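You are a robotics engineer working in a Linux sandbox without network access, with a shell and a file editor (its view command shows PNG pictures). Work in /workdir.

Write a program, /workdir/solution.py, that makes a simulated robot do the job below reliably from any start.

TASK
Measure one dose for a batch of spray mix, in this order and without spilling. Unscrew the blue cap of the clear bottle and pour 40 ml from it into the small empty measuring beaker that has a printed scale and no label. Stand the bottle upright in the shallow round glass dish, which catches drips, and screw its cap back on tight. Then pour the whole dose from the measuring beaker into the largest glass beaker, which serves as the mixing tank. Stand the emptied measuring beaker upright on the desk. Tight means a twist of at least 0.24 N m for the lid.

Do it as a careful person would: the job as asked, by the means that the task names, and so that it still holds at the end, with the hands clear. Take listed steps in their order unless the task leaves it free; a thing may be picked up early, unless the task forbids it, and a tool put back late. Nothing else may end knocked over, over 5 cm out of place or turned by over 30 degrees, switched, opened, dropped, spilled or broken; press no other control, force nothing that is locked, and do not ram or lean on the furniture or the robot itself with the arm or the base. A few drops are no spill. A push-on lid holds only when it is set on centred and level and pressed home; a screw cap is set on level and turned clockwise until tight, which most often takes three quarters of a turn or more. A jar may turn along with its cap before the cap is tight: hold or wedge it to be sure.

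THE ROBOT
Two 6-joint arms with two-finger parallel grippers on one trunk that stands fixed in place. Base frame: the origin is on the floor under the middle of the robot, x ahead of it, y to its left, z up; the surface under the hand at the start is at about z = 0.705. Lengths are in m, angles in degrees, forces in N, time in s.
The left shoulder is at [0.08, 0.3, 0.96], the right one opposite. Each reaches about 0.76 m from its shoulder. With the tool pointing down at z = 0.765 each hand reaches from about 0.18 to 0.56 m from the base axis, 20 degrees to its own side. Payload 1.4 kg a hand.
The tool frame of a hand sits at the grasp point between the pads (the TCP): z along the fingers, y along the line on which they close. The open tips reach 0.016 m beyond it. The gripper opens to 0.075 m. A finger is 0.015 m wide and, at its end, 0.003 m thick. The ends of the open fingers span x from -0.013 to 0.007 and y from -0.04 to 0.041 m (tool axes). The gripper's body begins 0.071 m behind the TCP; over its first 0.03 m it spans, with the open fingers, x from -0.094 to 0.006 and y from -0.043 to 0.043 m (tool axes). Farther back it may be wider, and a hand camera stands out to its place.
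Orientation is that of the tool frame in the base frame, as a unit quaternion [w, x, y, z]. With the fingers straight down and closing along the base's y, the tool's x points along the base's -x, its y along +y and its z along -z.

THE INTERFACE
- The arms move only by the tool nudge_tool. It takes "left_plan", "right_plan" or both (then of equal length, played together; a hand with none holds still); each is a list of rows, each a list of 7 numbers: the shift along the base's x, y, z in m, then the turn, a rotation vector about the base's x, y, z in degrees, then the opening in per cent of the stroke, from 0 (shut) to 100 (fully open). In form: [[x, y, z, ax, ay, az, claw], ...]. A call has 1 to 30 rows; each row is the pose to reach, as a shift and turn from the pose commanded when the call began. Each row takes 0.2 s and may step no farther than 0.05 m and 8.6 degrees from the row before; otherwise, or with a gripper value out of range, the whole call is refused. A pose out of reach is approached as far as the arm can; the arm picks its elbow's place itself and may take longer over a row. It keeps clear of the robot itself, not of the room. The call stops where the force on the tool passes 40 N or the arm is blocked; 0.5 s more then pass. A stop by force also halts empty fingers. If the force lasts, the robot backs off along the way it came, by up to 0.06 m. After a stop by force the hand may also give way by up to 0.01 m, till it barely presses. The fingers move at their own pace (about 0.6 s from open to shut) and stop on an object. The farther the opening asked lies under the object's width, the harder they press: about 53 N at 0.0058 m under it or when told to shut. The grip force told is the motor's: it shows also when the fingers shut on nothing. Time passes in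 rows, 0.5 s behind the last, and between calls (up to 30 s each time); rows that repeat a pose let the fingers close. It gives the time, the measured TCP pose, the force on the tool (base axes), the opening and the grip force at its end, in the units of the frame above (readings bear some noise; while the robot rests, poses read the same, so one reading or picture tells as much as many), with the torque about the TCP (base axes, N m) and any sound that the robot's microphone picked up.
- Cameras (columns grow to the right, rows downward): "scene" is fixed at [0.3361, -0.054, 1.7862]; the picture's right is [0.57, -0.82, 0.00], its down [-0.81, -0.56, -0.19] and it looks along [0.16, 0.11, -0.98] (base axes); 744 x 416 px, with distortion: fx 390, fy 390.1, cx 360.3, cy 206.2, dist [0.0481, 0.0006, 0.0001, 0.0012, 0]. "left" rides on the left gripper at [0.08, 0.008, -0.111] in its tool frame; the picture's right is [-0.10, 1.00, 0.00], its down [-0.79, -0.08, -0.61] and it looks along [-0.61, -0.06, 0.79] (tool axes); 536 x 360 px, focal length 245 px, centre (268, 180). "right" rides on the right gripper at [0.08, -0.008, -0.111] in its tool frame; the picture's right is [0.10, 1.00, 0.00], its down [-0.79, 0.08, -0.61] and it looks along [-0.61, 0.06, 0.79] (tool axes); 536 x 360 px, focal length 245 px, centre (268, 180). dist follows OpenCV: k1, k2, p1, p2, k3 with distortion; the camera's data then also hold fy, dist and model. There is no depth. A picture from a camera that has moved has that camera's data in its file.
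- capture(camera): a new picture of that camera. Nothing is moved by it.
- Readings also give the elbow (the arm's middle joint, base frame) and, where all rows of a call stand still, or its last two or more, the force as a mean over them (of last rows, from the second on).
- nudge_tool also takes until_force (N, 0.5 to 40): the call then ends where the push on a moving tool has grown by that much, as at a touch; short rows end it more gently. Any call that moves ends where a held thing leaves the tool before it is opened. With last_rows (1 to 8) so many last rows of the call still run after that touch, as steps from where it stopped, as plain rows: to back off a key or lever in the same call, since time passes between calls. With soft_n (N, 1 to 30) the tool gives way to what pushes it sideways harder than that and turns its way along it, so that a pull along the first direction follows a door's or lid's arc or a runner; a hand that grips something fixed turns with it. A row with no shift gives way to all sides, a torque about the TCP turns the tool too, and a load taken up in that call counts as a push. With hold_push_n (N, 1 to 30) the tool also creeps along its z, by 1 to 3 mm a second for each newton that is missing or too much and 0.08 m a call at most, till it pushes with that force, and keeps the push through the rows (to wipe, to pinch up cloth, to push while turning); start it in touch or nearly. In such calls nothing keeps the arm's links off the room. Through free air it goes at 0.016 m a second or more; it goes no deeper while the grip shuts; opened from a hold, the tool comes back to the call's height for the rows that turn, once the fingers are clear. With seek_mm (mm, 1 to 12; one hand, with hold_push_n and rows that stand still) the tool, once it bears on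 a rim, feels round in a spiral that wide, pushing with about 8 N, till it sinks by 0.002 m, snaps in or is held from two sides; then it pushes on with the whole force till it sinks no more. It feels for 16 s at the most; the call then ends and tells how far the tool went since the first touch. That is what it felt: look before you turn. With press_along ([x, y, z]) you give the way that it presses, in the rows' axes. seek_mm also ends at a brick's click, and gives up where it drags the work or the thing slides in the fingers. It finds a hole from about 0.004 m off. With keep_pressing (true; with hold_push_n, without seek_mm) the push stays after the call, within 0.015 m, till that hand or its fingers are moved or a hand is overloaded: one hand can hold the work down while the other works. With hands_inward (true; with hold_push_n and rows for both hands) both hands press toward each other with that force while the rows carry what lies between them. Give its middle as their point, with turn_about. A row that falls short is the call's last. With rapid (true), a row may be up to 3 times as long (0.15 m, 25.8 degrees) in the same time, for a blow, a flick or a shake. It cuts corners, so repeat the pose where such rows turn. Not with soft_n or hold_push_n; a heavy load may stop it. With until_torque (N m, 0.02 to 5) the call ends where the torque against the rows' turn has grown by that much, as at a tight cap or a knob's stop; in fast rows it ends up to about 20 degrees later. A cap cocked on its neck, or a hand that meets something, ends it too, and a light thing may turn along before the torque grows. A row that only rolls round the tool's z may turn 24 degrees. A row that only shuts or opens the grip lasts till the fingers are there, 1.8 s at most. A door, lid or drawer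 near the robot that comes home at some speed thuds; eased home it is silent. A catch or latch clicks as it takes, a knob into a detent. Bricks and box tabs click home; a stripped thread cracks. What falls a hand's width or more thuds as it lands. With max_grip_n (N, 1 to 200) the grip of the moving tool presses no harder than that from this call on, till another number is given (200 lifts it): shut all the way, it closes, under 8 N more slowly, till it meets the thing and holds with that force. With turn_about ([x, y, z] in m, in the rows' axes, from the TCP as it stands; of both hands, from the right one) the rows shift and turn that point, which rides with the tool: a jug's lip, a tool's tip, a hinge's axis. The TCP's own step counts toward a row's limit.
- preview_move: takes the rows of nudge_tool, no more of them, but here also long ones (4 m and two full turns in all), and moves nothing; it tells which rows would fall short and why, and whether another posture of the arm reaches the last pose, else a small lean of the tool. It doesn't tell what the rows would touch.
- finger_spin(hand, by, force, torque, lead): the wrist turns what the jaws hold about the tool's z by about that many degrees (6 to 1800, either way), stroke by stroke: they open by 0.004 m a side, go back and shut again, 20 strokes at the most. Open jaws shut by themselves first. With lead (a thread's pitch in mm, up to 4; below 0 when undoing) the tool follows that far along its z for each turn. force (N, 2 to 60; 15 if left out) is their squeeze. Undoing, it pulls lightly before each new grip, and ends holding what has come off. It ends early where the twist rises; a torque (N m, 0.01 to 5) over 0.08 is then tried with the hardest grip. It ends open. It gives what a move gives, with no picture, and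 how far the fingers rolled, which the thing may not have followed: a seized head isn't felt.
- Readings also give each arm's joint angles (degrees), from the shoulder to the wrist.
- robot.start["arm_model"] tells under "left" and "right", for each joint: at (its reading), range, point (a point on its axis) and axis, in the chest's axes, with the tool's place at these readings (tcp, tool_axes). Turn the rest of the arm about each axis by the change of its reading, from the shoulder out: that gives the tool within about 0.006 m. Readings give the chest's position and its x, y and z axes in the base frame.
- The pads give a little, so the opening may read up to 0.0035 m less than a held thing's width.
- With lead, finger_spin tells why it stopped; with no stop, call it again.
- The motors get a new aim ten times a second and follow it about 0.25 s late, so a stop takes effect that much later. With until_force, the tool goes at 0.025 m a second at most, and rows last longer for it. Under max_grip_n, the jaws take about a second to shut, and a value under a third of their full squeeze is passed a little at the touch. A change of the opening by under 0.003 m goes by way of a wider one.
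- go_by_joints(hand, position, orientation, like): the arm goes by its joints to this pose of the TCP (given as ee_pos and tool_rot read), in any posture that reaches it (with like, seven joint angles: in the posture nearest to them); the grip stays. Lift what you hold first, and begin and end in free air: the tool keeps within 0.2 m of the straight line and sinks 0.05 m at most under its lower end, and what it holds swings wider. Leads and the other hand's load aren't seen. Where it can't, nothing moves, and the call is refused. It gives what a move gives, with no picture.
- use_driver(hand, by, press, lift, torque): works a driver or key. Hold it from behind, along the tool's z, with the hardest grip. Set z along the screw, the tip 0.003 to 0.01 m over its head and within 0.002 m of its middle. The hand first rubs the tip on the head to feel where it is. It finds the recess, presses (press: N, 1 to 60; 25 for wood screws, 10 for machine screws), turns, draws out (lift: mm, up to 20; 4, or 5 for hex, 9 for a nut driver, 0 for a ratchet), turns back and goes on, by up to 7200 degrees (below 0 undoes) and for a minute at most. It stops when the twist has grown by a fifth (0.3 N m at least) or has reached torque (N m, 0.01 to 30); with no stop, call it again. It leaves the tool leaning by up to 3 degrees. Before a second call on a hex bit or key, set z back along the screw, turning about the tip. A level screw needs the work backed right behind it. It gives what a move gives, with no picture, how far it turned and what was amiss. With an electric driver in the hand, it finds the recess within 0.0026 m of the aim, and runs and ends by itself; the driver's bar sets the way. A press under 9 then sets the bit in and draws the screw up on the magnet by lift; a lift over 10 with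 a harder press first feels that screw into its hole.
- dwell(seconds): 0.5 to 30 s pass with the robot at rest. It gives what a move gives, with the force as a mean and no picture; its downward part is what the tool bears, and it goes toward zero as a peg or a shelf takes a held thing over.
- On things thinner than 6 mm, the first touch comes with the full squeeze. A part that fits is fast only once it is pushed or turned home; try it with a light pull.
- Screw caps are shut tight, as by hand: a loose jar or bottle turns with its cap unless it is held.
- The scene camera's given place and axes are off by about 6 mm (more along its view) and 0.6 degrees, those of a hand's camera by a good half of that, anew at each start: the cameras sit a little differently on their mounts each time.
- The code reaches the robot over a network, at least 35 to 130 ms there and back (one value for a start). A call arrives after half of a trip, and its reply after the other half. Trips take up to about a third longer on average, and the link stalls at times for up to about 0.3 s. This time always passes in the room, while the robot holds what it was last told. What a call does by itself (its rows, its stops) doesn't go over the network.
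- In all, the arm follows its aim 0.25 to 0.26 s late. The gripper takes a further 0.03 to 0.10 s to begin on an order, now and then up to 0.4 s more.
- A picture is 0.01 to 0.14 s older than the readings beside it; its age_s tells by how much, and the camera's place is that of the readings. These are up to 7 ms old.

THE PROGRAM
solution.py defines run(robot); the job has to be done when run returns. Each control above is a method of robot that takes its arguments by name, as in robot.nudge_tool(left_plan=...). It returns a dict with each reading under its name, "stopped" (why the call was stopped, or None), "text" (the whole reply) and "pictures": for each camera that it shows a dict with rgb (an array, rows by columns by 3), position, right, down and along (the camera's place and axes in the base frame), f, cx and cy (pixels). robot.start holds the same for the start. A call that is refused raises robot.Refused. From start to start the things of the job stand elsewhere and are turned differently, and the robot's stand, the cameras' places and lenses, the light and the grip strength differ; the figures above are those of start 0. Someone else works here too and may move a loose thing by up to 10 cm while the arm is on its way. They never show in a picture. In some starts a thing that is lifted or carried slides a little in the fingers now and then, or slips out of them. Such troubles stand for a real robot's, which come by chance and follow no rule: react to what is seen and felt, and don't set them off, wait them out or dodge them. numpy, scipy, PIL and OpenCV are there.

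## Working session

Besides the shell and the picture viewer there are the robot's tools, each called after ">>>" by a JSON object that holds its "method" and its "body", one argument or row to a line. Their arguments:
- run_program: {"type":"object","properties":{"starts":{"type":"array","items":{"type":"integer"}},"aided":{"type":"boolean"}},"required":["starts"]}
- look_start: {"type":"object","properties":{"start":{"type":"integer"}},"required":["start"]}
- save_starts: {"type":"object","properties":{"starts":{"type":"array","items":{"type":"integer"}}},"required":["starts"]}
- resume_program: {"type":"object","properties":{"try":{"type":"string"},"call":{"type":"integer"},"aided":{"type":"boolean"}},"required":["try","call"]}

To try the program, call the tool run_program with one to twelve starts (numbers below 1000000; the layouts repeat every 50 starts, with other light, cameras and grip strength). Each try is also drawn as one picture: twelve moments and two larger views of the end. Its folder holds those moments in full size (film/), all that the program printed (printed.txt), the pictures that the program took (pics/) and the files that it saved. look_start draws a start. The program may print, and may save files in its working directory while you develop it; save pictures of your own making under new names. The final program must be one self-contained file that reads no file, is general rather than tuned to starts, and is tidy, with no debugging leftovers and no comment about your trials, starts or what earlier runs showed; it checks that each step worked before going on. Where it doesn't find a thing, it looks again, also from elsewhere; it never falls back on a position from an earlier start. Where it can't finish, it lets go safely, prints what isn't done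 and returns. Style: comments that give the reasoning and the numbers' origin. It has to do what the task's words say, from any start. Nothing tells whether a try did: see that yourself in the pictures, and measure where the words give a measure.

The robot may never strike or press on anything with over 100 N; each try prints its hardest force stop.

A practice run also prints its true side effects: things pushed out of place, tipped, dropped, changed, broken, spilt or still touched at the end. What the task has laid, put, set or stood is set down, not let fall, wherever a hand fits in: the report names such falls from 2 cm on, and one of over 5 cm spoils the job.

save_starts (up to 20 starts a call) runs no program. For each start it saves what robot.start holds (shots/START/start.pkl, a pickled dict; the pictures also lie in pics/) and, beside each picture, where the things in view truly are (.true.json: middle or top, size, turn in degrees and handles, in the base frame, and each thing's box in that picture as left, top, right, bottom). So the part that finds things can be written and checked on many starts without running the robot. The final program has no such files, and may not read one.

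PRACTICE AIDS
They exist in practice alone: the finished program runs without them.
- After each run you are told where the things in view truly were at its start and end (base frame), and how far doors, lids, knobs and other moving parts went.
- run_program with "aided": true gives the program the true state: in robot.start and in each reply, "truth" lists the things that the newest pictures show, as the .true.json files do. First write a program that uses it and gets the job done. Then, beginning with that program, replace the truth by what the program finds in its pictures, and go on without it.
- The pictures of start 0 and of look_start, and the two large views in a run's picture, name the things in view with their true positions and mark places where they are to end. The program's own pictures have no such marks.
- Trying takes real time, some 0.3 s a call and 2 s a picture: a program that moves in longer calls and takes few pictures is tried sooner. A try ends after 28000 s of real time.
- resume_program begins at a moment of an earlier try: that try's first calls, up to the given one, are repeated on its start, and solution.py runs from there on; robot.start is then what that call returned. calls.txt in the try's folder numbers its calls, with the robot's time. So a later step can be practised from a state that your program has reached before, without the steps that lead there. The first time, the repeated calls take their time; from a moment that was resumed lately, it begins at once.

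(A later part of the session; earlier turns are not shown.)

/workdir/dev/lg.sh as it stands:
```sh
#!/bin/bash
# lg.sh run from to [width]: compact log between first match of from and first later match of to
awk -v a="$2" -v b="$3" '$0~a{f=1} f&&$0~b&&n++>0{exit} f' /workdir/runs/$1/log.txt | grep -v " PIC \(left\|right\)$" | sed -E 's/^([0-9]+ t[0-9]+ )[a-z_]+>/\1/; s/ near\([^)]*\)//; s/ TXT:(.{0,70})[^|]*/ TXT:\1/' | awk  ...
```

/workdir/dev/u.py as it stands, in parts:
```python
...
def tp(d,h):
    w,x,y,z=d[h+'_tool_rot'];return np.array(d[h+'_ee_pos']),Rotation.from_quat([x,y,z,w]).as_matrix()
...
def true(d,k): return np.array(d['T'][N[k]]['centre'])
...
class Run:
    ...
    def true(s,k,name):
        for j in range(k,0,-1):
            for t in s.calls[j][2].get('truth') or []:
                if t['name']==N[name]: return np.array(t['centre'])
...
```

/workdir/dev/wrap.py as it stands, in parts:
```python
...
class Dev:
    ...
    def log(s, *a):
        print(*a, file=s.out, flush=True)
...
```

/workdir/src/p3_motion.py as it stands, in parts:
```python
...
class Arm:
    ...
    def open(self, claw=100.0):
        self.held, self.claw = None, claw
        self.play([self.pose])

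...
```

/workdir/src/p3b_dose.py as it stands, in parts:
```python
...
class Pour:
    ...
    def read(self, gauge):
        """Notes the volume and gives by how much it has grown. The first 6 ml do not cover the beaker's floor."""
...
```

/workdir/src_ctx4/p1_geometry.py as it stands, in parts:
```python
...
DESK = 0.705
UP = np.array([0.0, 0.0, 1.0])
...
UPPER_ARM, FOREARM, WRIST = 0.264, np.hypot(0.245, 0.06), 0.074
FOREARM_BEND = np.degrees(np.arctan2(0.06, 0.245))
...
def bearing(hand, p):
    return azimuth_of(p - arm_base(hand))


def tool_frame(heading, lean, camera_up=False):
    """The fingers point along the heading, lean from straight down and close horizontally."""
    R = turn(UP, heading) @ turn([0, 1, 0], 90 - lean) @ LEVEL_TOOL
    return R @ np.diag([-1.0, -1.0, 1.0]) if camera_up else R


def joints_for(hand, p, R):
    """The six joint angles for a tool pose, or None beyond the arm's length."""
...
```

```bash
cd /workdir/dev; cat sc2.py | head -40; ./lg.sh 018_start112 'plan_station' 'XXX' 175 | grep -v "regrip\|^$" | head -75
```

```text
from u import *
S=pickle.load(open('/workdir/dev/scenes.pk','rb'))
ims=[]
for name,pic,T in S[20:]:
    v=View(pic);L=Lines(v);places=[np.array([0.46+x,y,DESK]) for x,y in grid(.6,.04) if abs(x)<.26]
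    colour=cv2.blur(tint(v.rgb),(9,9));plain=np.median(sample(colour,v.pixels(places)));out=[]
    for k in ('beaker','tank'):
        hands={'tank':['left']}.get(k,['left','right'])
        pl=[p for p in places if all(apart(p,arm_base(h))<.7 for h in hands) and p[0]>.22]
        fits=[]
        for s,f,a in L.search(k,pl,9):
            if all(apart(f,g[1])>.03 for g in fits) and len(fits)<5: fits.append((s,f,a))
        res=[]
        for s,f,a in fits:
            s2,f2,a2=L.refine(k,f,a);h=OUTLINES[k]['circles'][0][1];ft=v.at_height(v.pixels(f2+h*a2),DESK+h)
            res.append((apart(ft,T[k])<.035,s,s2,sample(colour,v.pixels([on_desk(ft)+.02*UP]))[0]-plain,f2[2]-DESK,ft))
        t=[r for r in res if r[0]][:1];f=sorted([r for r in res if not r[0]],key=lambda r:-r[2])[:1]
        out+=['%s %.2f>%.2f c%.2f z%.0f'%(('T' if r[0] else 'f'),r[1],r[2],r[3],r[4]*1000) for r in t+f]
        if k=='tank': ims+=[crop(v,r[5]+.05*UP,48,1) for r in t+f]
    print(name[-8:],*out,sep=' | ')
sheet(ims,14)
 {plan_station (420,-140) 116 -109}
18 t18 carry>lift>settle R4 d(0,0,35) r(0,0,0) c0 ->(410,-352,788) F(2,-1,-6) M(12,-11,-5) o63.7  |B(413,-351,790) t2 y50 |L(415,-350,852) t2 y50
19 t18 carry>lift>settle R2 d(5,-1,15) r(1,-2,-0) c0 ->(410,-351,798) F(1,-1,-7) M(-5,1,-2) o63.7  |B(414,-351,799) t2 y50 |L(416,-350,861) t2 y50
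20 t21 carry>travel R10 d(7,216,8) r(2,-1,56) c0 ->(426,-139,815) F(-2,0,-2) M(4,3,-6) o63.7  |B(435,-146,819) t3 y105 |L(432,-149,881) t3 y105
21 t22 carry>settle R1 d(-9,4,-9) r(-2,2,-0) c0 ->(415,-136,802) F(2,-1,-4) M(10,4,-1) o63.7  |B(424,-143,805) t0 y105 |L(424,-144,867) t0 y105
22 t23 carry>settle R1 d(2,1,5) r(-0,-1,0) c0 ->(416,-136,803) F(2,-1,-6) M(8,-2,-10) o63.7 
23 t24 put_down>lower_to_touch>settle R2 d(0,0,-21) r(0,0,0) c0 ->(419,-135,792) F(-1,-0,-2) M(7,10,-8) o63.7  |B(428,-143,796) t1 y105 |L(427,-142,858) t1 y105
24 t24 put_down>lower_to_touch>settle R1 d(-3,-0,-10) r(-0,1,-0) c0 ->(416,-136,779) F(-1,0,-1) M(1,11,-2) o63.7  |B(425,-143,784) t0 y105 |L(425,-143,846) t0 y105
25 t25 put_down>lower_to_touch R1 d(-0,-0,-6) r(-0,0,-0) c0 ->(415,-135,772) F(6,-1,-5) M(6,2,2) o63.7  |B(424,-142,776) t0 y105 |L(424,-142,838) t0 y105
26 t26 put_down>lower_to_touch R1 d(1,-0,-6) r(0,0,0) c0 ->(415,-135,768) F(-9,0,2) M(11,-6,-8) o63.7  |B(425,-142,772) t0 y105 |L(424,-142,834) t0 y105
27 t27 put_down>lower_to_touch R1 d(1,-1,-6) r(0,0,0) c0 ->(416,-135,767) F(-7,1,2) M(-13,-4,-1) o63.7  |L(426,-142,834) t0 y105
28 t28 put_down>lower_to_touch R1 d(0,-1,-6) r(0,-0,0) c0 ->(416,-135,767) F(-7,0,4) M(-22,-8,-2) o63.7 
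29 t28 put_down>lower_to_touch>shift R1 d(0,0,7) r(0,0,0) c0 ->(416,-135,767) F(-0,-1,-0) M(-13,-5,2) o63.7 
30 t29 straighten_bottle>relax R1 d(-0,-2,2) r(-1,-0,0) c0 ->(417,-137,767) F(0,0,1) M(-3,-12,0) o63.7 
31 t30 straighten_bottle>open R1 d(0,0,0) r(0,0,0) c100 ->(416,-136,768) F(3,-1,-2) M(2,-4,1) o75.1 
32 t31 straighten_bottle>grip_bottle>settle R1 d(-0,-1,-0) r(-0,-1,1) c100 ->(416,-136,767) F(-4,1,1) M(2,-6,-3) o75.1 
33 t31 straighten_bottle>grip_bottle>settle R1 d(1,-1,-0) r(-0,-1,0) c100 ->(416,-137,767) F(5,-2,-2) M(4,5,-3) o75.1  {fit_cap -> (419.7,-140.4,829.0)}
35 t33 straighten_bottle>grip_bottle>shut_on R1 d(0,0,0) r(0,0,0) c0 ->(416,-137,767) F(5,-1,0) M(9,12,0) o63.4  |L(424,-142,834) t0 y105 {fit_cap -> (418.6,-140.8,829.2)}
37 t38 reach_for_cap>travel L20 d(238,-509,-62) r(-36,-47,-134) c100 ->(432,-106,871) F(-10,7,-1) M(0,-11,4) o74.9 
38 t39 reach_for_cap>settle L1 d(-2,-1,-3) r(-0,0,-0) c100 ->(430,-109,871) F(2,-1,3) M(7,1,-2) o74.9 
39 t40 reach_for_cap>settle L1 d(0,2,-3) r(0,0,-0) c100 ->(428,-108,865) F(1,-1,1) M(2,-1,2) o74.9 
40 t41 reach_for_cap>wait L2 d(0,0,0) r(0,0,0) c100 ->(428,-108,865) F(2,-1,1) M(6,3,8) o74.9  {cap_from_side -> (420.5,-153.4,849.3)}
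42 t42 reach_for_cap>grip_cap>settle L4 d(-8,-46,-12) r(-0,-0,-0) c100 ->(421,-155,856) F(-10,8,-0) M(-10,-5,-4) o74.9 
43 t43 reach_for_cap>grip_cap>settle L1 d(-1,1,-3) r(1,0,1) c100 ->(421,-154,854) F(-6,5,-1) M(-5,-3,-7) o74.9  {cap_from_side -> (419.7,-154.2,846.6)}
45 t44 reach_for_cap>grip_cap>settle L1 d(-1,-1,-3) r(0,0,0) c100 ->(418,-153,847) F(-5,5,1) M(-8,-1,-6) o74.9 
46 t45 reach_for_cap>grip_cap>settle L1 d(2,-1,3) r(-0,-0,-0) c100 ->(418,-154,847) F(-9,8,-1) M(-10,-5,-3) o74.9  {cap_from_side -> (419.0,-154.6,846.3)}
48 t46 reach_for_cap>grip_cap>settle L1 d(1,-1,3) r(-0,-0,-0) c100 ->(418,-154,849) F(-5,4,-1) M(-10,0,0) o74.9  {cap_from_side -> (419.1,-154.6,846.7)}
50 t47 reach_for_cap>grip_cap>shut_on L1 d(0,0,0) r(0,0,0) c0 ->(420,-155,849) F(6,-4,0) M(-5,11,13) o32.5 
51 t49 unscrew>twist L8 d(0,0,0) r(-0,-0,60) c0 ->(416,-158,852) F(4,-3,1) M(-26,54,-17) o32.5  |B(423,-144,772) t2 y106 |L(422,-147,835) t3 y165
63 t60 unscrew>twist L8 d(-4,2,0) r(0,-0,60) c0 ->(417,-160,856) F(8,-7,-0) M(-22,50,-18) o32.7  |L(423,-148,836) t3 y-136
75 t71 unscrew>twist L8 d(-2,5,0) r(-0,-0,60) c0 ->(418,-161,856) F(1,0,0) M(-33,22,-15) o32.2  |L(425,-148,837) t3 y-78
82 t76 open L1 d(0,0,0) r(0,0,0) c100 ->(426,-162,858) F(-9,7,-2) M(-6,-5,0) o75.0 
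83 t78 withdraw>settle L4 d(0,0,25) r(0,0,0) c100 ->(417,-154,841) F(4,-3,-3) M(3,17,1) o75.0  STOP:stopped in row 4 (left hand): the force on the tool passed its limit at 40 
84 t79 carry>lift>settle R4 d(0,0,35) r(0,0,0) c0 ->(415,-140,782) F(5,-1,-8) M(10,-6,-5) o63.4  TXT:stops so far: 1, the hardest at 40 N |B(424,-146,786) t1 y106 |L(423,-
85 t80 carry>lift>settle R2 d(2,2,20) r(1,1,-1) c0 ->(413,-140,796) F(6,-1,-8) M(2,-1,4) o63.4  TXT:stops so far: 1, the hardest at 40 N |B(421,-146,799) t1 y106 |L(422,-
86 t81 open L1 d(0,0,0) r(0,0,0) c100 ->(422,-157,847) F(6,-6,-0) M(5,-6,0) o75.0  TXT:stops so far: 1, the hardest at 40 N
87 t83 withdraw>settle L4 d(0,0,25) r(0,0,0) c100 ->(418,-154,859) F(-23,20,-6) M(-5,-6,0) o75.0  STOP:stopped in row 4 (left hand): the force on the tool passed its limit at 
88 t85 carry>lift>settle R4 d(0,0,35) r(0,0,0) c0 ->(407,-147,794) F(3,0,-6) M(10,4,0) o63.4  TXT:stops so far: 2, the hardest at 40 N |B(415,-153,798) t4 y109 |L(414,-
89 t86 carry>lift>settle R2 d(3,4,26) r(2,1,-1) c0 ->(409,-148,808) F(7,-0,-10) M(1,1,4) o63.4  TXT:stops so far: 2, the hardest at 40 N |B(417,-155,811) t4 y108 |L(416,-
90 t87 carry>travel R4 d(8,72,-2) r(6,2,3) c0 ->(426,-98,814) F(-12,-10,-5) M(148,9,-7) o63.4  TXT:right hand out of reach, approached as far as the arm can: row 4 (row |B(437
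91 t88 carry>settle R2 d(-10,22,-8) r(-2,4,1) c0 ->(427,-98,814) F(-6,-9,-6) M(129,7,-3) o63.4  TXT:right hand out of reach, approached as far as the arm can: row 1 (row 
92 t89 carry>settle R2 d(-10,22,-8) r(-2,4,1) c0 ->(427,-98,814) F(-6,-9,-6) M(131,11,-7) o63.4  TXT:right hand out of reach, approached as far as the arm can: row 1 (row 
93 t90 put_down>lower_to_touch>settle R4 d(0,0,-34) r(0,0,0) c0 ->(426,-95,814) F(-6,-9,-4) M(125,11,-3) o63.4  TXT:right hand out of reach, approached as far as the arm can: 
94 t90 put_down>lower_to_touch>settle R4 d(0,-3,-33) r(-1,-0,0) c0 ->(427,-95,814) F(-8,-9,-3) M(118,0,-1) o63.4  TXT:right hand out of reach, approached as far as the arm can
95 t91 put_down>lower_to_touch R1 d(-0,-3,-6) r(-1,-0,-0) c0 ->(427,-95,813) F(-1,-8,-4) M(124,4,2) o63.4  TXT:stops so far: 2, the hardest at 40 N
96 t92 put_down>lower_to_touch R1 d(-1,-3,-6) r(-1,0,-0) c0 ->(427,-96,812) F(-4,-8,-2) M(124,-6,-2) o63.4  TXT:stops so far: 2, the hardest at 40 N |L(434,-111,879) t6 y-73
97 t93 put_down>lower_to_touch R1 d(-1,-3,-6) r(-1,-0,0) c0 ->(426,-96,810) F(0,-8,-2) M(122,-5,-9) o63.4  TXT:stops so far: 2, the hardest at 40 N |B(436,-105,814) t5 y109 |L
98 t94 put_down>lower_to_touch R1 d(0,-2,-6) r(-1,-1,0) c0 ->(426,-96,806) F(4,-6,-0) M(97,-5,-8) o63.4  TXT:stops so far: 2, the hardest at 40 N |B(436,-105,811) t5 y109 |L(4
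99 t94 put_down>lower_to_touch R1 d(0,-2,-6) r(-0,-1,0) c0 ->(426,-97,804) F(-2,-7,-0) M(99,-9,-7) o63.4  TXT:stops so far: 2, the hardest at 40 N |B(436,-106,808) t5 y109 |L(
100 t95 put_down>lower_to_touch R1 d(0,-1,-6) r(0,-0,0) c0 ->(426,-97,804) F(-2,-7,-1) M(110,-5,-18) o63.4  TXT:right hand out of reach, approached as far as the arm can: row 
101 t96 put_down>lower_to_touch R1 d(0,-1,-6) r(0,-0,0) c0 ->(426,-97,804) F(-1,-7,-0) M(107,-1,-13) o63.4  TXT:right hand out of reach, approached as far as the arm can: row 
102 t97 put_down>lower_to_touch R1 d(0,-1,-6) r(0,-0,0) c0 ->(426,-97,804) F(-2,-6,-1) M(113,-3,-17) o63.4  TXT:right hand out of reach, approached as far as the arm can: row 
103 t98 put_down>lower_to_touch>shift R2 d(0,0,17) r(0,0,0) c0 ->(426,-98,805) F(3,-6,-5) M(134,-6,-11) o63.4  TXT:stops so far: 2, the hardest at 40 N
104 t98 straighten_bottle>relax R1 d(-1,-1,-12) r(-0,0,0) c0 ->(425,-98,802) F(-2,-6,-4) M(107,-11,-16) o63.4  TXT:stops so far: 2, the hardest at 40 N |B(435,-108,806) t4 y11
105 t99 straighten_bottle>open R1 d(0,0,0) r(0,0,0) c100 ->(425,-98,802) F(2,-7,-2) M(104,-17,-10) o75.0  TXT:stops so far: 2, the hardest at 40 N |B(436,-103,771) t0 y107 |L(
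106 t100 straighten_bottle>grip_bottle>settle R1 d(6,2,3) r(-1,3,-2) c100 ->(428,-98,803) F(-11,-6,-0) M(125,-58,-20) o75.0  TXT:stops so far: 2, the hardest at 40 N
107 t101 straighten_bottle>grip_bottle>settle R1 d(3,1,2) r(-1,2,-2) c100 ->(432,-97,804) F(-2,-7,-3) M(118,-84,-22) o75.0  TXT:stops so far: 2, the hardest at 40 N {fit_cap -
109 t102 open L1 d(0,0,0) r(0,0,0) c100 ->(441,-128,862) F(4,7,2) M(-79,41,18) o75.0  TXT:stops so far: 2, the hardest at 40 N
110 t103 withdraw>settle L4 d(0,0,25) r(0,0,0) c100 ->(433,-120,859) F(-5,5,-1) M(-11,-2,4) o75.0  STOP:stopped in row 4 (left hand): the force on the tool passed its limit at
111 t104 open L1 d(0,0,0) r(0,0,0) c100 ->(434,-120,859) F(-6,5,-2) M(-1,12,4) o75.0  TXT:stops so far: 3, the hardest at 40 N
112 t105 withdraw>settle L4 d(0,0,25) r(0,0,0) c100 ->(428,-114,852) F(8,-6,-1) M(2,5,3) o75.0  STOP:stopped in row 2 (left hand): the force on the tool passed its limit at 40
```

```bash
cd /workdir; grep -n "UPPER_ARM\|FOREARM_BEND\|def roomiest" src/p1_geometry.py src/p3_motion.py | head; grep -n "def roomiest" -A22 src/p1_geometry.py; cd dev; cat > c8.py <<'EOF'
from u import *
import os,re
def stretch(q): return UPPER_ARM+FOREARM-abs(UPPER_ARM+FOREARM*np.exp(1j*np.radians(q[2]-FOREARM_BEND)))
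for n in sorted(n for n in os.listdir('/workdir/runs') if n[:3] in ('014','017','018')):
    r=Run(n);L=open('/workdir/runs/%s/log.txt'%n).read()
    st=re.findall(r'plan_station (\S+) (\S+) (\S+)',L)
    if not st: continue
    S=[];E=[]
    for k,l in r.log.items():
        if ('grip_cap>shut_on' in l or 'regrip_cap>twist' in l) and 'unscrew' in l:
            d=r.calls[k][2];q=joints_for('left',*tp(d,'left'));S.append(1e3*stretch(q) if q is not None else -1)
            if 'shut_on' in l: E.append(tp(d,'left')[0]-r.true(k,'cap')-.004*UP)
    spot=np.r_[np.array(eval(st[0][0]))/1e3,DESK];first=float(st[0][2]);cap=spot+.133*UP
    pl=[1e3*stretch(joints_for('left',cap,tool_frame(first+30*k,45))) for k in range(3)]
    print(n,st[0],'sweep %.0f roff %.0f'%(first-bearing('left',spot),float(st[0][1])-bearing('right',spot)),'planned',np.round(pl),'min real %.0f'%min(S),'err',(np.mean(E,0)*1e3).round())
EOF
python c8.py | tr -s ' '
```

```text
src/p1_geometry.py:81:UPPER_ARM, FOREARM, WRIST = 0.264, np.hypot(0.245, 0.06), 0.074
src/p1_geometry.py:82:FOREARM_BEND = np.degrees(np.arctan2(0.06, 0.245))
src/p1_geometry.py:113:    cosine = (out ** 2 + up ** 2 - UPPER_ARM ** 2 - FOREARM ** 2) / (2 * UPPER_ARM * FOREARM)
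src/p1_geometry.py:117:    shoulder = np.degrees(np.arctan2(out, up) - np.arctan2(FOREARM * np.sin(bend), UPPER_ARM + FOREARM * cosine))
src/p1_geometry.py:118:    elbow = np.degrees(bend) + FOREARM_BEND
src/p1_geometry.py:127:    links = np.array([[UPPER_ARM], [0.06], [0.245], [WRIST]]) * (np.sin(angles) * outward + np.cos(angles) * UP)
src/p1_geometry.py:171:def roomiest(options, room, enough=0.03, least=0.004):
src/p3_motion.py:238:        stretch = UPPER_ARM + FOREARM - abs(UPPER_ARM + FOREARM * np.exp(1j * np.radians(q[2] - FOREARM_BEND)))
171:def roomiest(options, room, enough=0.03, least=0.004):
172-    """Of (dislike, option) pairs the one whose room, counted up to enough, most exceeds its dislike (both in m)."""
173-    best, best_value = None, -np.inf
174-    for dislike, option in sorted(options, key=lambda pair: pair[0]):
175-        if enough - dislike <= best_value:
176-            break
177-        gap = min(room(option), enough)
178-        if gap >= least and gap - dislike > best_value:
179-            best, best_value = option, gap - dislike
180-    return best
181-
014_start1 ('(300,-200)', '103', '-122') sweep -58 roff 80 planned [ 41. 96. 112.] min real 19 err [-12. -25. 18.]
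014_start14 ('(320,-100)', '118', '-107') sweep -50 roff 80 planned [132. 179. 186.] min real 114 err [ -3. -15. 6.]
014_start15 ('(400,-160)', '114', '-112') sweep -58 roff 92 planned [22. 78. 95.] min real 18 err [-2. -4. 5.]
014_start16 ('(406,-55)', '115', '-111') sweep -65 roff 80 planned [ 77. 142. 170.] min real 71 err [-2. -6. 2.]
014_start17 ('(335,-64)', '121', '-103') sweep -50 roff 80 planned [152. 199. 206.] min real 136 err [ -4. -14. 8.]
014_start50 ('(426,-109)', '108', '-113') sweep -65 roff 80 planned [ 29. 92. 118.] min real 8 err [ -3. -16. 5.]
014_start53 ('(353,-154)', '107', '-115') sweep -58 roff 81 planned [ 54. 110. 127.] min real 52 err [3. 4. 3.]
014_start8 ('(380,-140)', '107', '-119') sweep -65 roff 80 planned [ 33. 96. 122.] min real 42 err [-1. 5. -1.]
017_start1 ('(360,-180)', '114', '-116') sweep -58 roff 92 planned [ 29. 84. 101.] min real 9 err [-10. -22. 18.]
017_start14 ('(320,-100)', '118', '-107') sweep -50 roff 80 planned [132. 179. 186.] min real 111 err [ -2. -13. 5.]
017_start17 ('(335,-65)', '121', '-103') sweep -50 roff 80 planned [151. 199. 205.] min real 133 err [ -4. -14. 9.]
017_start8 ('(400,-140)', '117', '-110') sweep -58 roff 92 planned [ 40. 94. 111.] min real 45 err [-0. 5. -0.]
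018_start102 ('(380,-140)', '107', '-119') sweep -65 roff 80 planned [ 33. 96. 122.] min real 26 err [-0. -6. 1.]
018_start104 ('(400,-160)', '114', '-112') sweep -58 roff 92 planned [22. 78. 95.] min real 13 err [-1. -8. 9.]
018_start105 ('(440,-100)', '120', '-111') sweep -65 roff 92 planned [ 27. 89. 115.] min real 12 err [-2. 1. 4.]
018_start109 ('(420,-100)', '109', '-106') sweep -58 roff 80 planned [ 56. 112. 129.] min real 54 err [0. 4. 2.]
018_start110 ('(400,-120)', '120', '-109') sweep -58 roff 92 planned [ 54. 109. 126.] min real 48 err [-3. -5. 8.]
018_start111 ('(380,-160)', '116', '-113') sweep -58 roff 92 planned [ 35. 90. 107.] min real 23 err [ 9. 1. -1.]
018_start112 ('(420,-140)', '116', '-109') sweep -58 roff 92 planned [26. 82. 99.] min real 11 err [ -2. -12. 14.]
018_start116 ('(420,-140)', '116', '-109') sweep -58 roff 92 planned [26. 82. 99.] min real 24 err [-2. -4. 7.]
018_start118 ('(360,-160)', '105', '-122') sweep -65 roff 80 planned [ 27. 91. 117.] min real 13 err [-5. -9. 11.]
018_start119 ('(360,-160)', '105', '-122') sweep -65 roff 80 planned [ 27. 91. 117.] min real 24 err [3. 5. 2.]
```

```bash
cd /workdir; ls; wc src/*.py; cat src/p1_geometry.py
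```

```text
dev
pics
runs
shots
solution.py
src
src_bak7
src_bak8
src_bak9
src_ctx4
start0
tab.py
   181    999   7262 src/p1_geometry.py
   538   3942  29898 src/p2_vision.py
   306   1879  14441 src/p3_motion.py
    97    686   5112 src/p3b_dose.py
   813   5016  43777 src/p4_job.py
  1935  12522 100490 total
"""Measure 40 ml from the bottle into the measuring beaker, recap the bottle in the dish, tip the dose into the tank.

The right hand holds the bottle throughout. The left hand unscrews the cap, keeps it while its camera
watches the pour, screws it on again and then empties the measuring beaker. The cap needs both hands and
the dish usually lies beyond the left one, so the bottle is slid over in its dish for capping and slid back.

The pose readings are off by millimetres and degrees, but a hand's camera is fixed to its fingers, so every
fine step is aimed by that hand's own camera from close by. Lengths are in m and angles in degrees.
"""
import itertools

import cv2
import numpy as np
from scipy.ndimage import map_coordinates
from scipy.optimize import least_squares, minimize
from scipy.spatial.transform import Rotation

# ---------------------------------------------------------------------------------------------- geometry

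DESK = 0.705
UP = np.array([0.0, 0.0, 1.0])
SIDE = {"left": -1.0, "right": 1.0}


def unit(v):
    return v / (np.linalg.norm(v) + 1e-12)


def flat(v):
    return np.array([v[0], v[1], 0.0])


def on_desk(p):
    return np.array([p[0], p[1], DESK])


def apart(a, b):
    """Distance seen from above."""
    return float(np.hypot(a[0] - b[0], a[1] - b[1]))


def toward(azimuth):
    return np.array([np.cos(np.radians(azimuth)), np.sin(np.radians(azimuth)), 0.0])


def azimuth_of(v):
    return float(np.degrees(np.arctan2(v[1], v[0])))


def from_rotvec(v):
    return cv2.Rodrigues(np.radians(np.asarray(v, float)))[0]


def rotvec(R):
    return np.degrees(Rotation.from_matrix(R).as_rotvec())


def turn(axis, angle):
    return from_rotvec(np.asarray(axis, float) * angle)


def angle_between(a, b):
    return float(np.degrees(np.arccos(np.clip(unit(a) @ unit(b), -1, 1))))


def swing(a, b):
    """The smallest rotation that takes direction a to direction b."""
    return turn(unit(np.cross(a, b)), angle_between(a, b))


def circle(centre, axis, radius, count=48):
    a = unit(np.cross(axis, [0.3, 0.9, 0.1]))
    t = np.linspace(0, 2 * np.pi, count, endpoint=False)[:, None]
    return centre + radius * (np.cos(t) * a + np.sin(t) * np.cross(axis, a))


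# ------------------------------------------------------------------------------------------ arm and room

# Link lengths and joint ranges are those of robot.start["arm_model"], which is the same for every stand.
LEVEL_TOOL = np.array([[0.0, 0.0, 1.0], [0.0, 1.0, 0.0], [-1.0, 0.0, 0.0]])
UPPER_ARM, FOREARM, WRIST = 0.264, np.hypot(0.245, 0.06), 0.074
FOREARM_BEND = np.degrees(np.arctan2(0.06, 0.245))
WRIST_TO_TCP = np.array([0.044, 0.0, 0.1663])
# The elbow is straight at 14 degrees; its lower limit here leaves some reach for making up for sag.
JOINT_LOW = np.array([-148.0, -88.0, 20.0, -88.0, 2.0, -118.0])
JOINT_HIGH = np.array([173.0, 118.0, 175.0, 88.0, 178.0, 118.0])
STROKE = 0.075


def arm_base(hand):
    return np.array([0.06, -0.3 * SIDE[hand], 0.96])


def bearing(hand, p):
    return azimuth_of(p - arm_base(hand))


def tool_frame(heading, lean, camera_up=False):
    """The fingers point along the heading, lean from straight down and close horizontally."""
    R = turn(UP, heading) @ turn([0, 1, 0], 90 - lean) @ LEVEL_TOOL
    return R @ np.diag([-1.0, -1.0, 1.0]) if camera_up else R


def joints_for(hand, p, R):
    """The six joint angles for a tool pose, or None beyond the arm's length."""
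    side = SIDE[hand]
    wrist = p - R @ WRIST_TO_TCP - arm_base(hand)
    yaw = azimuth_of(wrist)
    M = turn(UP, -yaw) @ R @ LEVEL_TOOL.T
    pitch = (np.degrees(np.arctan2(-M[2, 0], M[0, 0])) + 135) % 360 - 45
    out = np.hypot(wrist[0], wrist[1]) - 0.02 - WRIST * np.sin(np.radians(pitch))
    up = wrist[2] - WRIST * np.cos(np.radians(pitch))
    cosine = (out ** 2 + up ** 2 - UPPER_ARM ** 2 - FOREARM ** 2) / (2 * UPPER_ARM * FOREARM)
    if abs(cosine) > 1:
        return None
    bend = np.arccos(cosine)
    shoulder = np.degrees(np.arctan2(out, up) - np.arctan2(FOREARM * np.sin(bend), UPPER_ARM + FOREARM * cosine))
    elbow = np.degrees(bend) + FOREARM_BEND
    sway, roll = np.degrees([np.arcsin(np.clip(M[1, 0], -1, 1)), np.arctan2(-M[1, 2], M[1, 1])])
    return np.array([side * yaw, shoulder, elbow, pitch - shoulder - elbow, 90 - side * sway, side * roll])


def arm_points(hand, q):
    """The elbow, the forearm's crook and the two wrist joints."""
    outward = toward(SIDE[hand] * q[0])
    angles = np.radians([q[1], q[1] + q[2] - 90, q[1] + q[2], q[1] + q[2] + q[3]])[:, None]
    links = np.array([[UPPER_ARM], [0.06], [0.245], [WRIST]]) * (np.sin(angles) * outward + np.cos(angles) * UP)
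    return arm_base(hand) + 0.02 * outward + np.cumsum(links, 0)


def pose_for(hand, q):
    side = SIDE[hand]
    R = (turn(UP, side * q[0]) @ turn([0, 1, 0], q[1] + q[2] + q[3] - 90) @ turn(UP, side * (90 - q[4]))
         @ turn([1, 0, 0], side * q[5]) @ LEVEL_TOOL)
    return arm_points(hand, q)[3] + R @ WRIST_TO_TCP, R


# The gripper as balls (x, y, z, radius in the tool frame), after the given spans of fingers, body and camera.
FINGER_BALLS = np.array([(-0.003, 0.002, 0.010, 0.007), (-0.008, 0.004, -0.010, 0.010), (-0.005, 0.009, -0.030, 0.011),
                         (-0.025, 0.007, -0.030, 0.010), (-0.008, 0.016, -0.055, 0.014), (-0.040, 0.014, -0.055, 0.014)])
BODY_BALLS = np.array([(x, y, -0.083, 0.012) for x in (-0.006, -0.03, -0.058, -0.082) for y in (-0.031, -0.01, 0.01, 0.031)]
                      + [(-0.044, 0, z, 0.034) for z in (-0.11, -0.138, -0.166)])
CAMERA_BALLS = np.array([(0.086, 0.008, -0.119, 0.021), (0.055, 0.008, -0.125, 0.01), (0.03, 0.008, -0.13, 0.01)])
LINK_RADIUS = 0.047


def placed(balls, p, R):
    return np.c_[p + balls[:, :3] @ R.T, balls[:, 3]]


def arm_balls(hand, q, p, R, opening):
    finger = FINGER_BALLS + [0, opening / 2, 0, 0]
    gripper = np.vstack([finger, finger * [1, -1, 1, 1], BODY_BALLS, CAMERA_BALLS * [1, -SIDE[hand], 1, 1]])
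    elbow, crook, first, second = arm_points(hand, q)
    links = np.vstack([elbow, crook + np.linspace(0, 1, 7)[:, None] * (first - crook), (first + second) / 2])
    return np.vstack([placed(gripper, p, R), np.c_[links, np.full(len(links), LINK_RADIUS)]])


def gap_to_balls(a, b):
    return float((np.linalg.norm(a[:, None, :3] - b[:, :3], axis=2) - a[:, None, 3] - b[:, 3]).min())


def gap_to_posts(balls, posts):
    """Posts are upright cylinders on the desk: rows of x, y, radius and the height of the top."""
    side = np.linalg.norm(balls[:, None, :2] - posts[:, :2], axis=2) - posts[:, 2]
    over = balls[:, None, 2] - posts[:, 3]
    distance = np.where((side > 0) & (over > 0), np.hypot(side, over), np.maximum(side, over))
    return float((distance - balls[:, None, 3]).min())


def roomiest(options, room, enough=0.03, least=0.004):
    """Of (dislike, option) pairs the one whose room, counted up to enough, most exceeds its dislike (both in m)."""
    best, best_value = None, -np.inf
    for dislike, option in sorted(options, key=lambda pair: pair[0]):
        if enough - dislike <= best_value:
            break
        gap = min(room(option), enough)
        if gap >= least and gap - dislike > best_value:
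            best, best_value = option, gap - dislike
    return best
```

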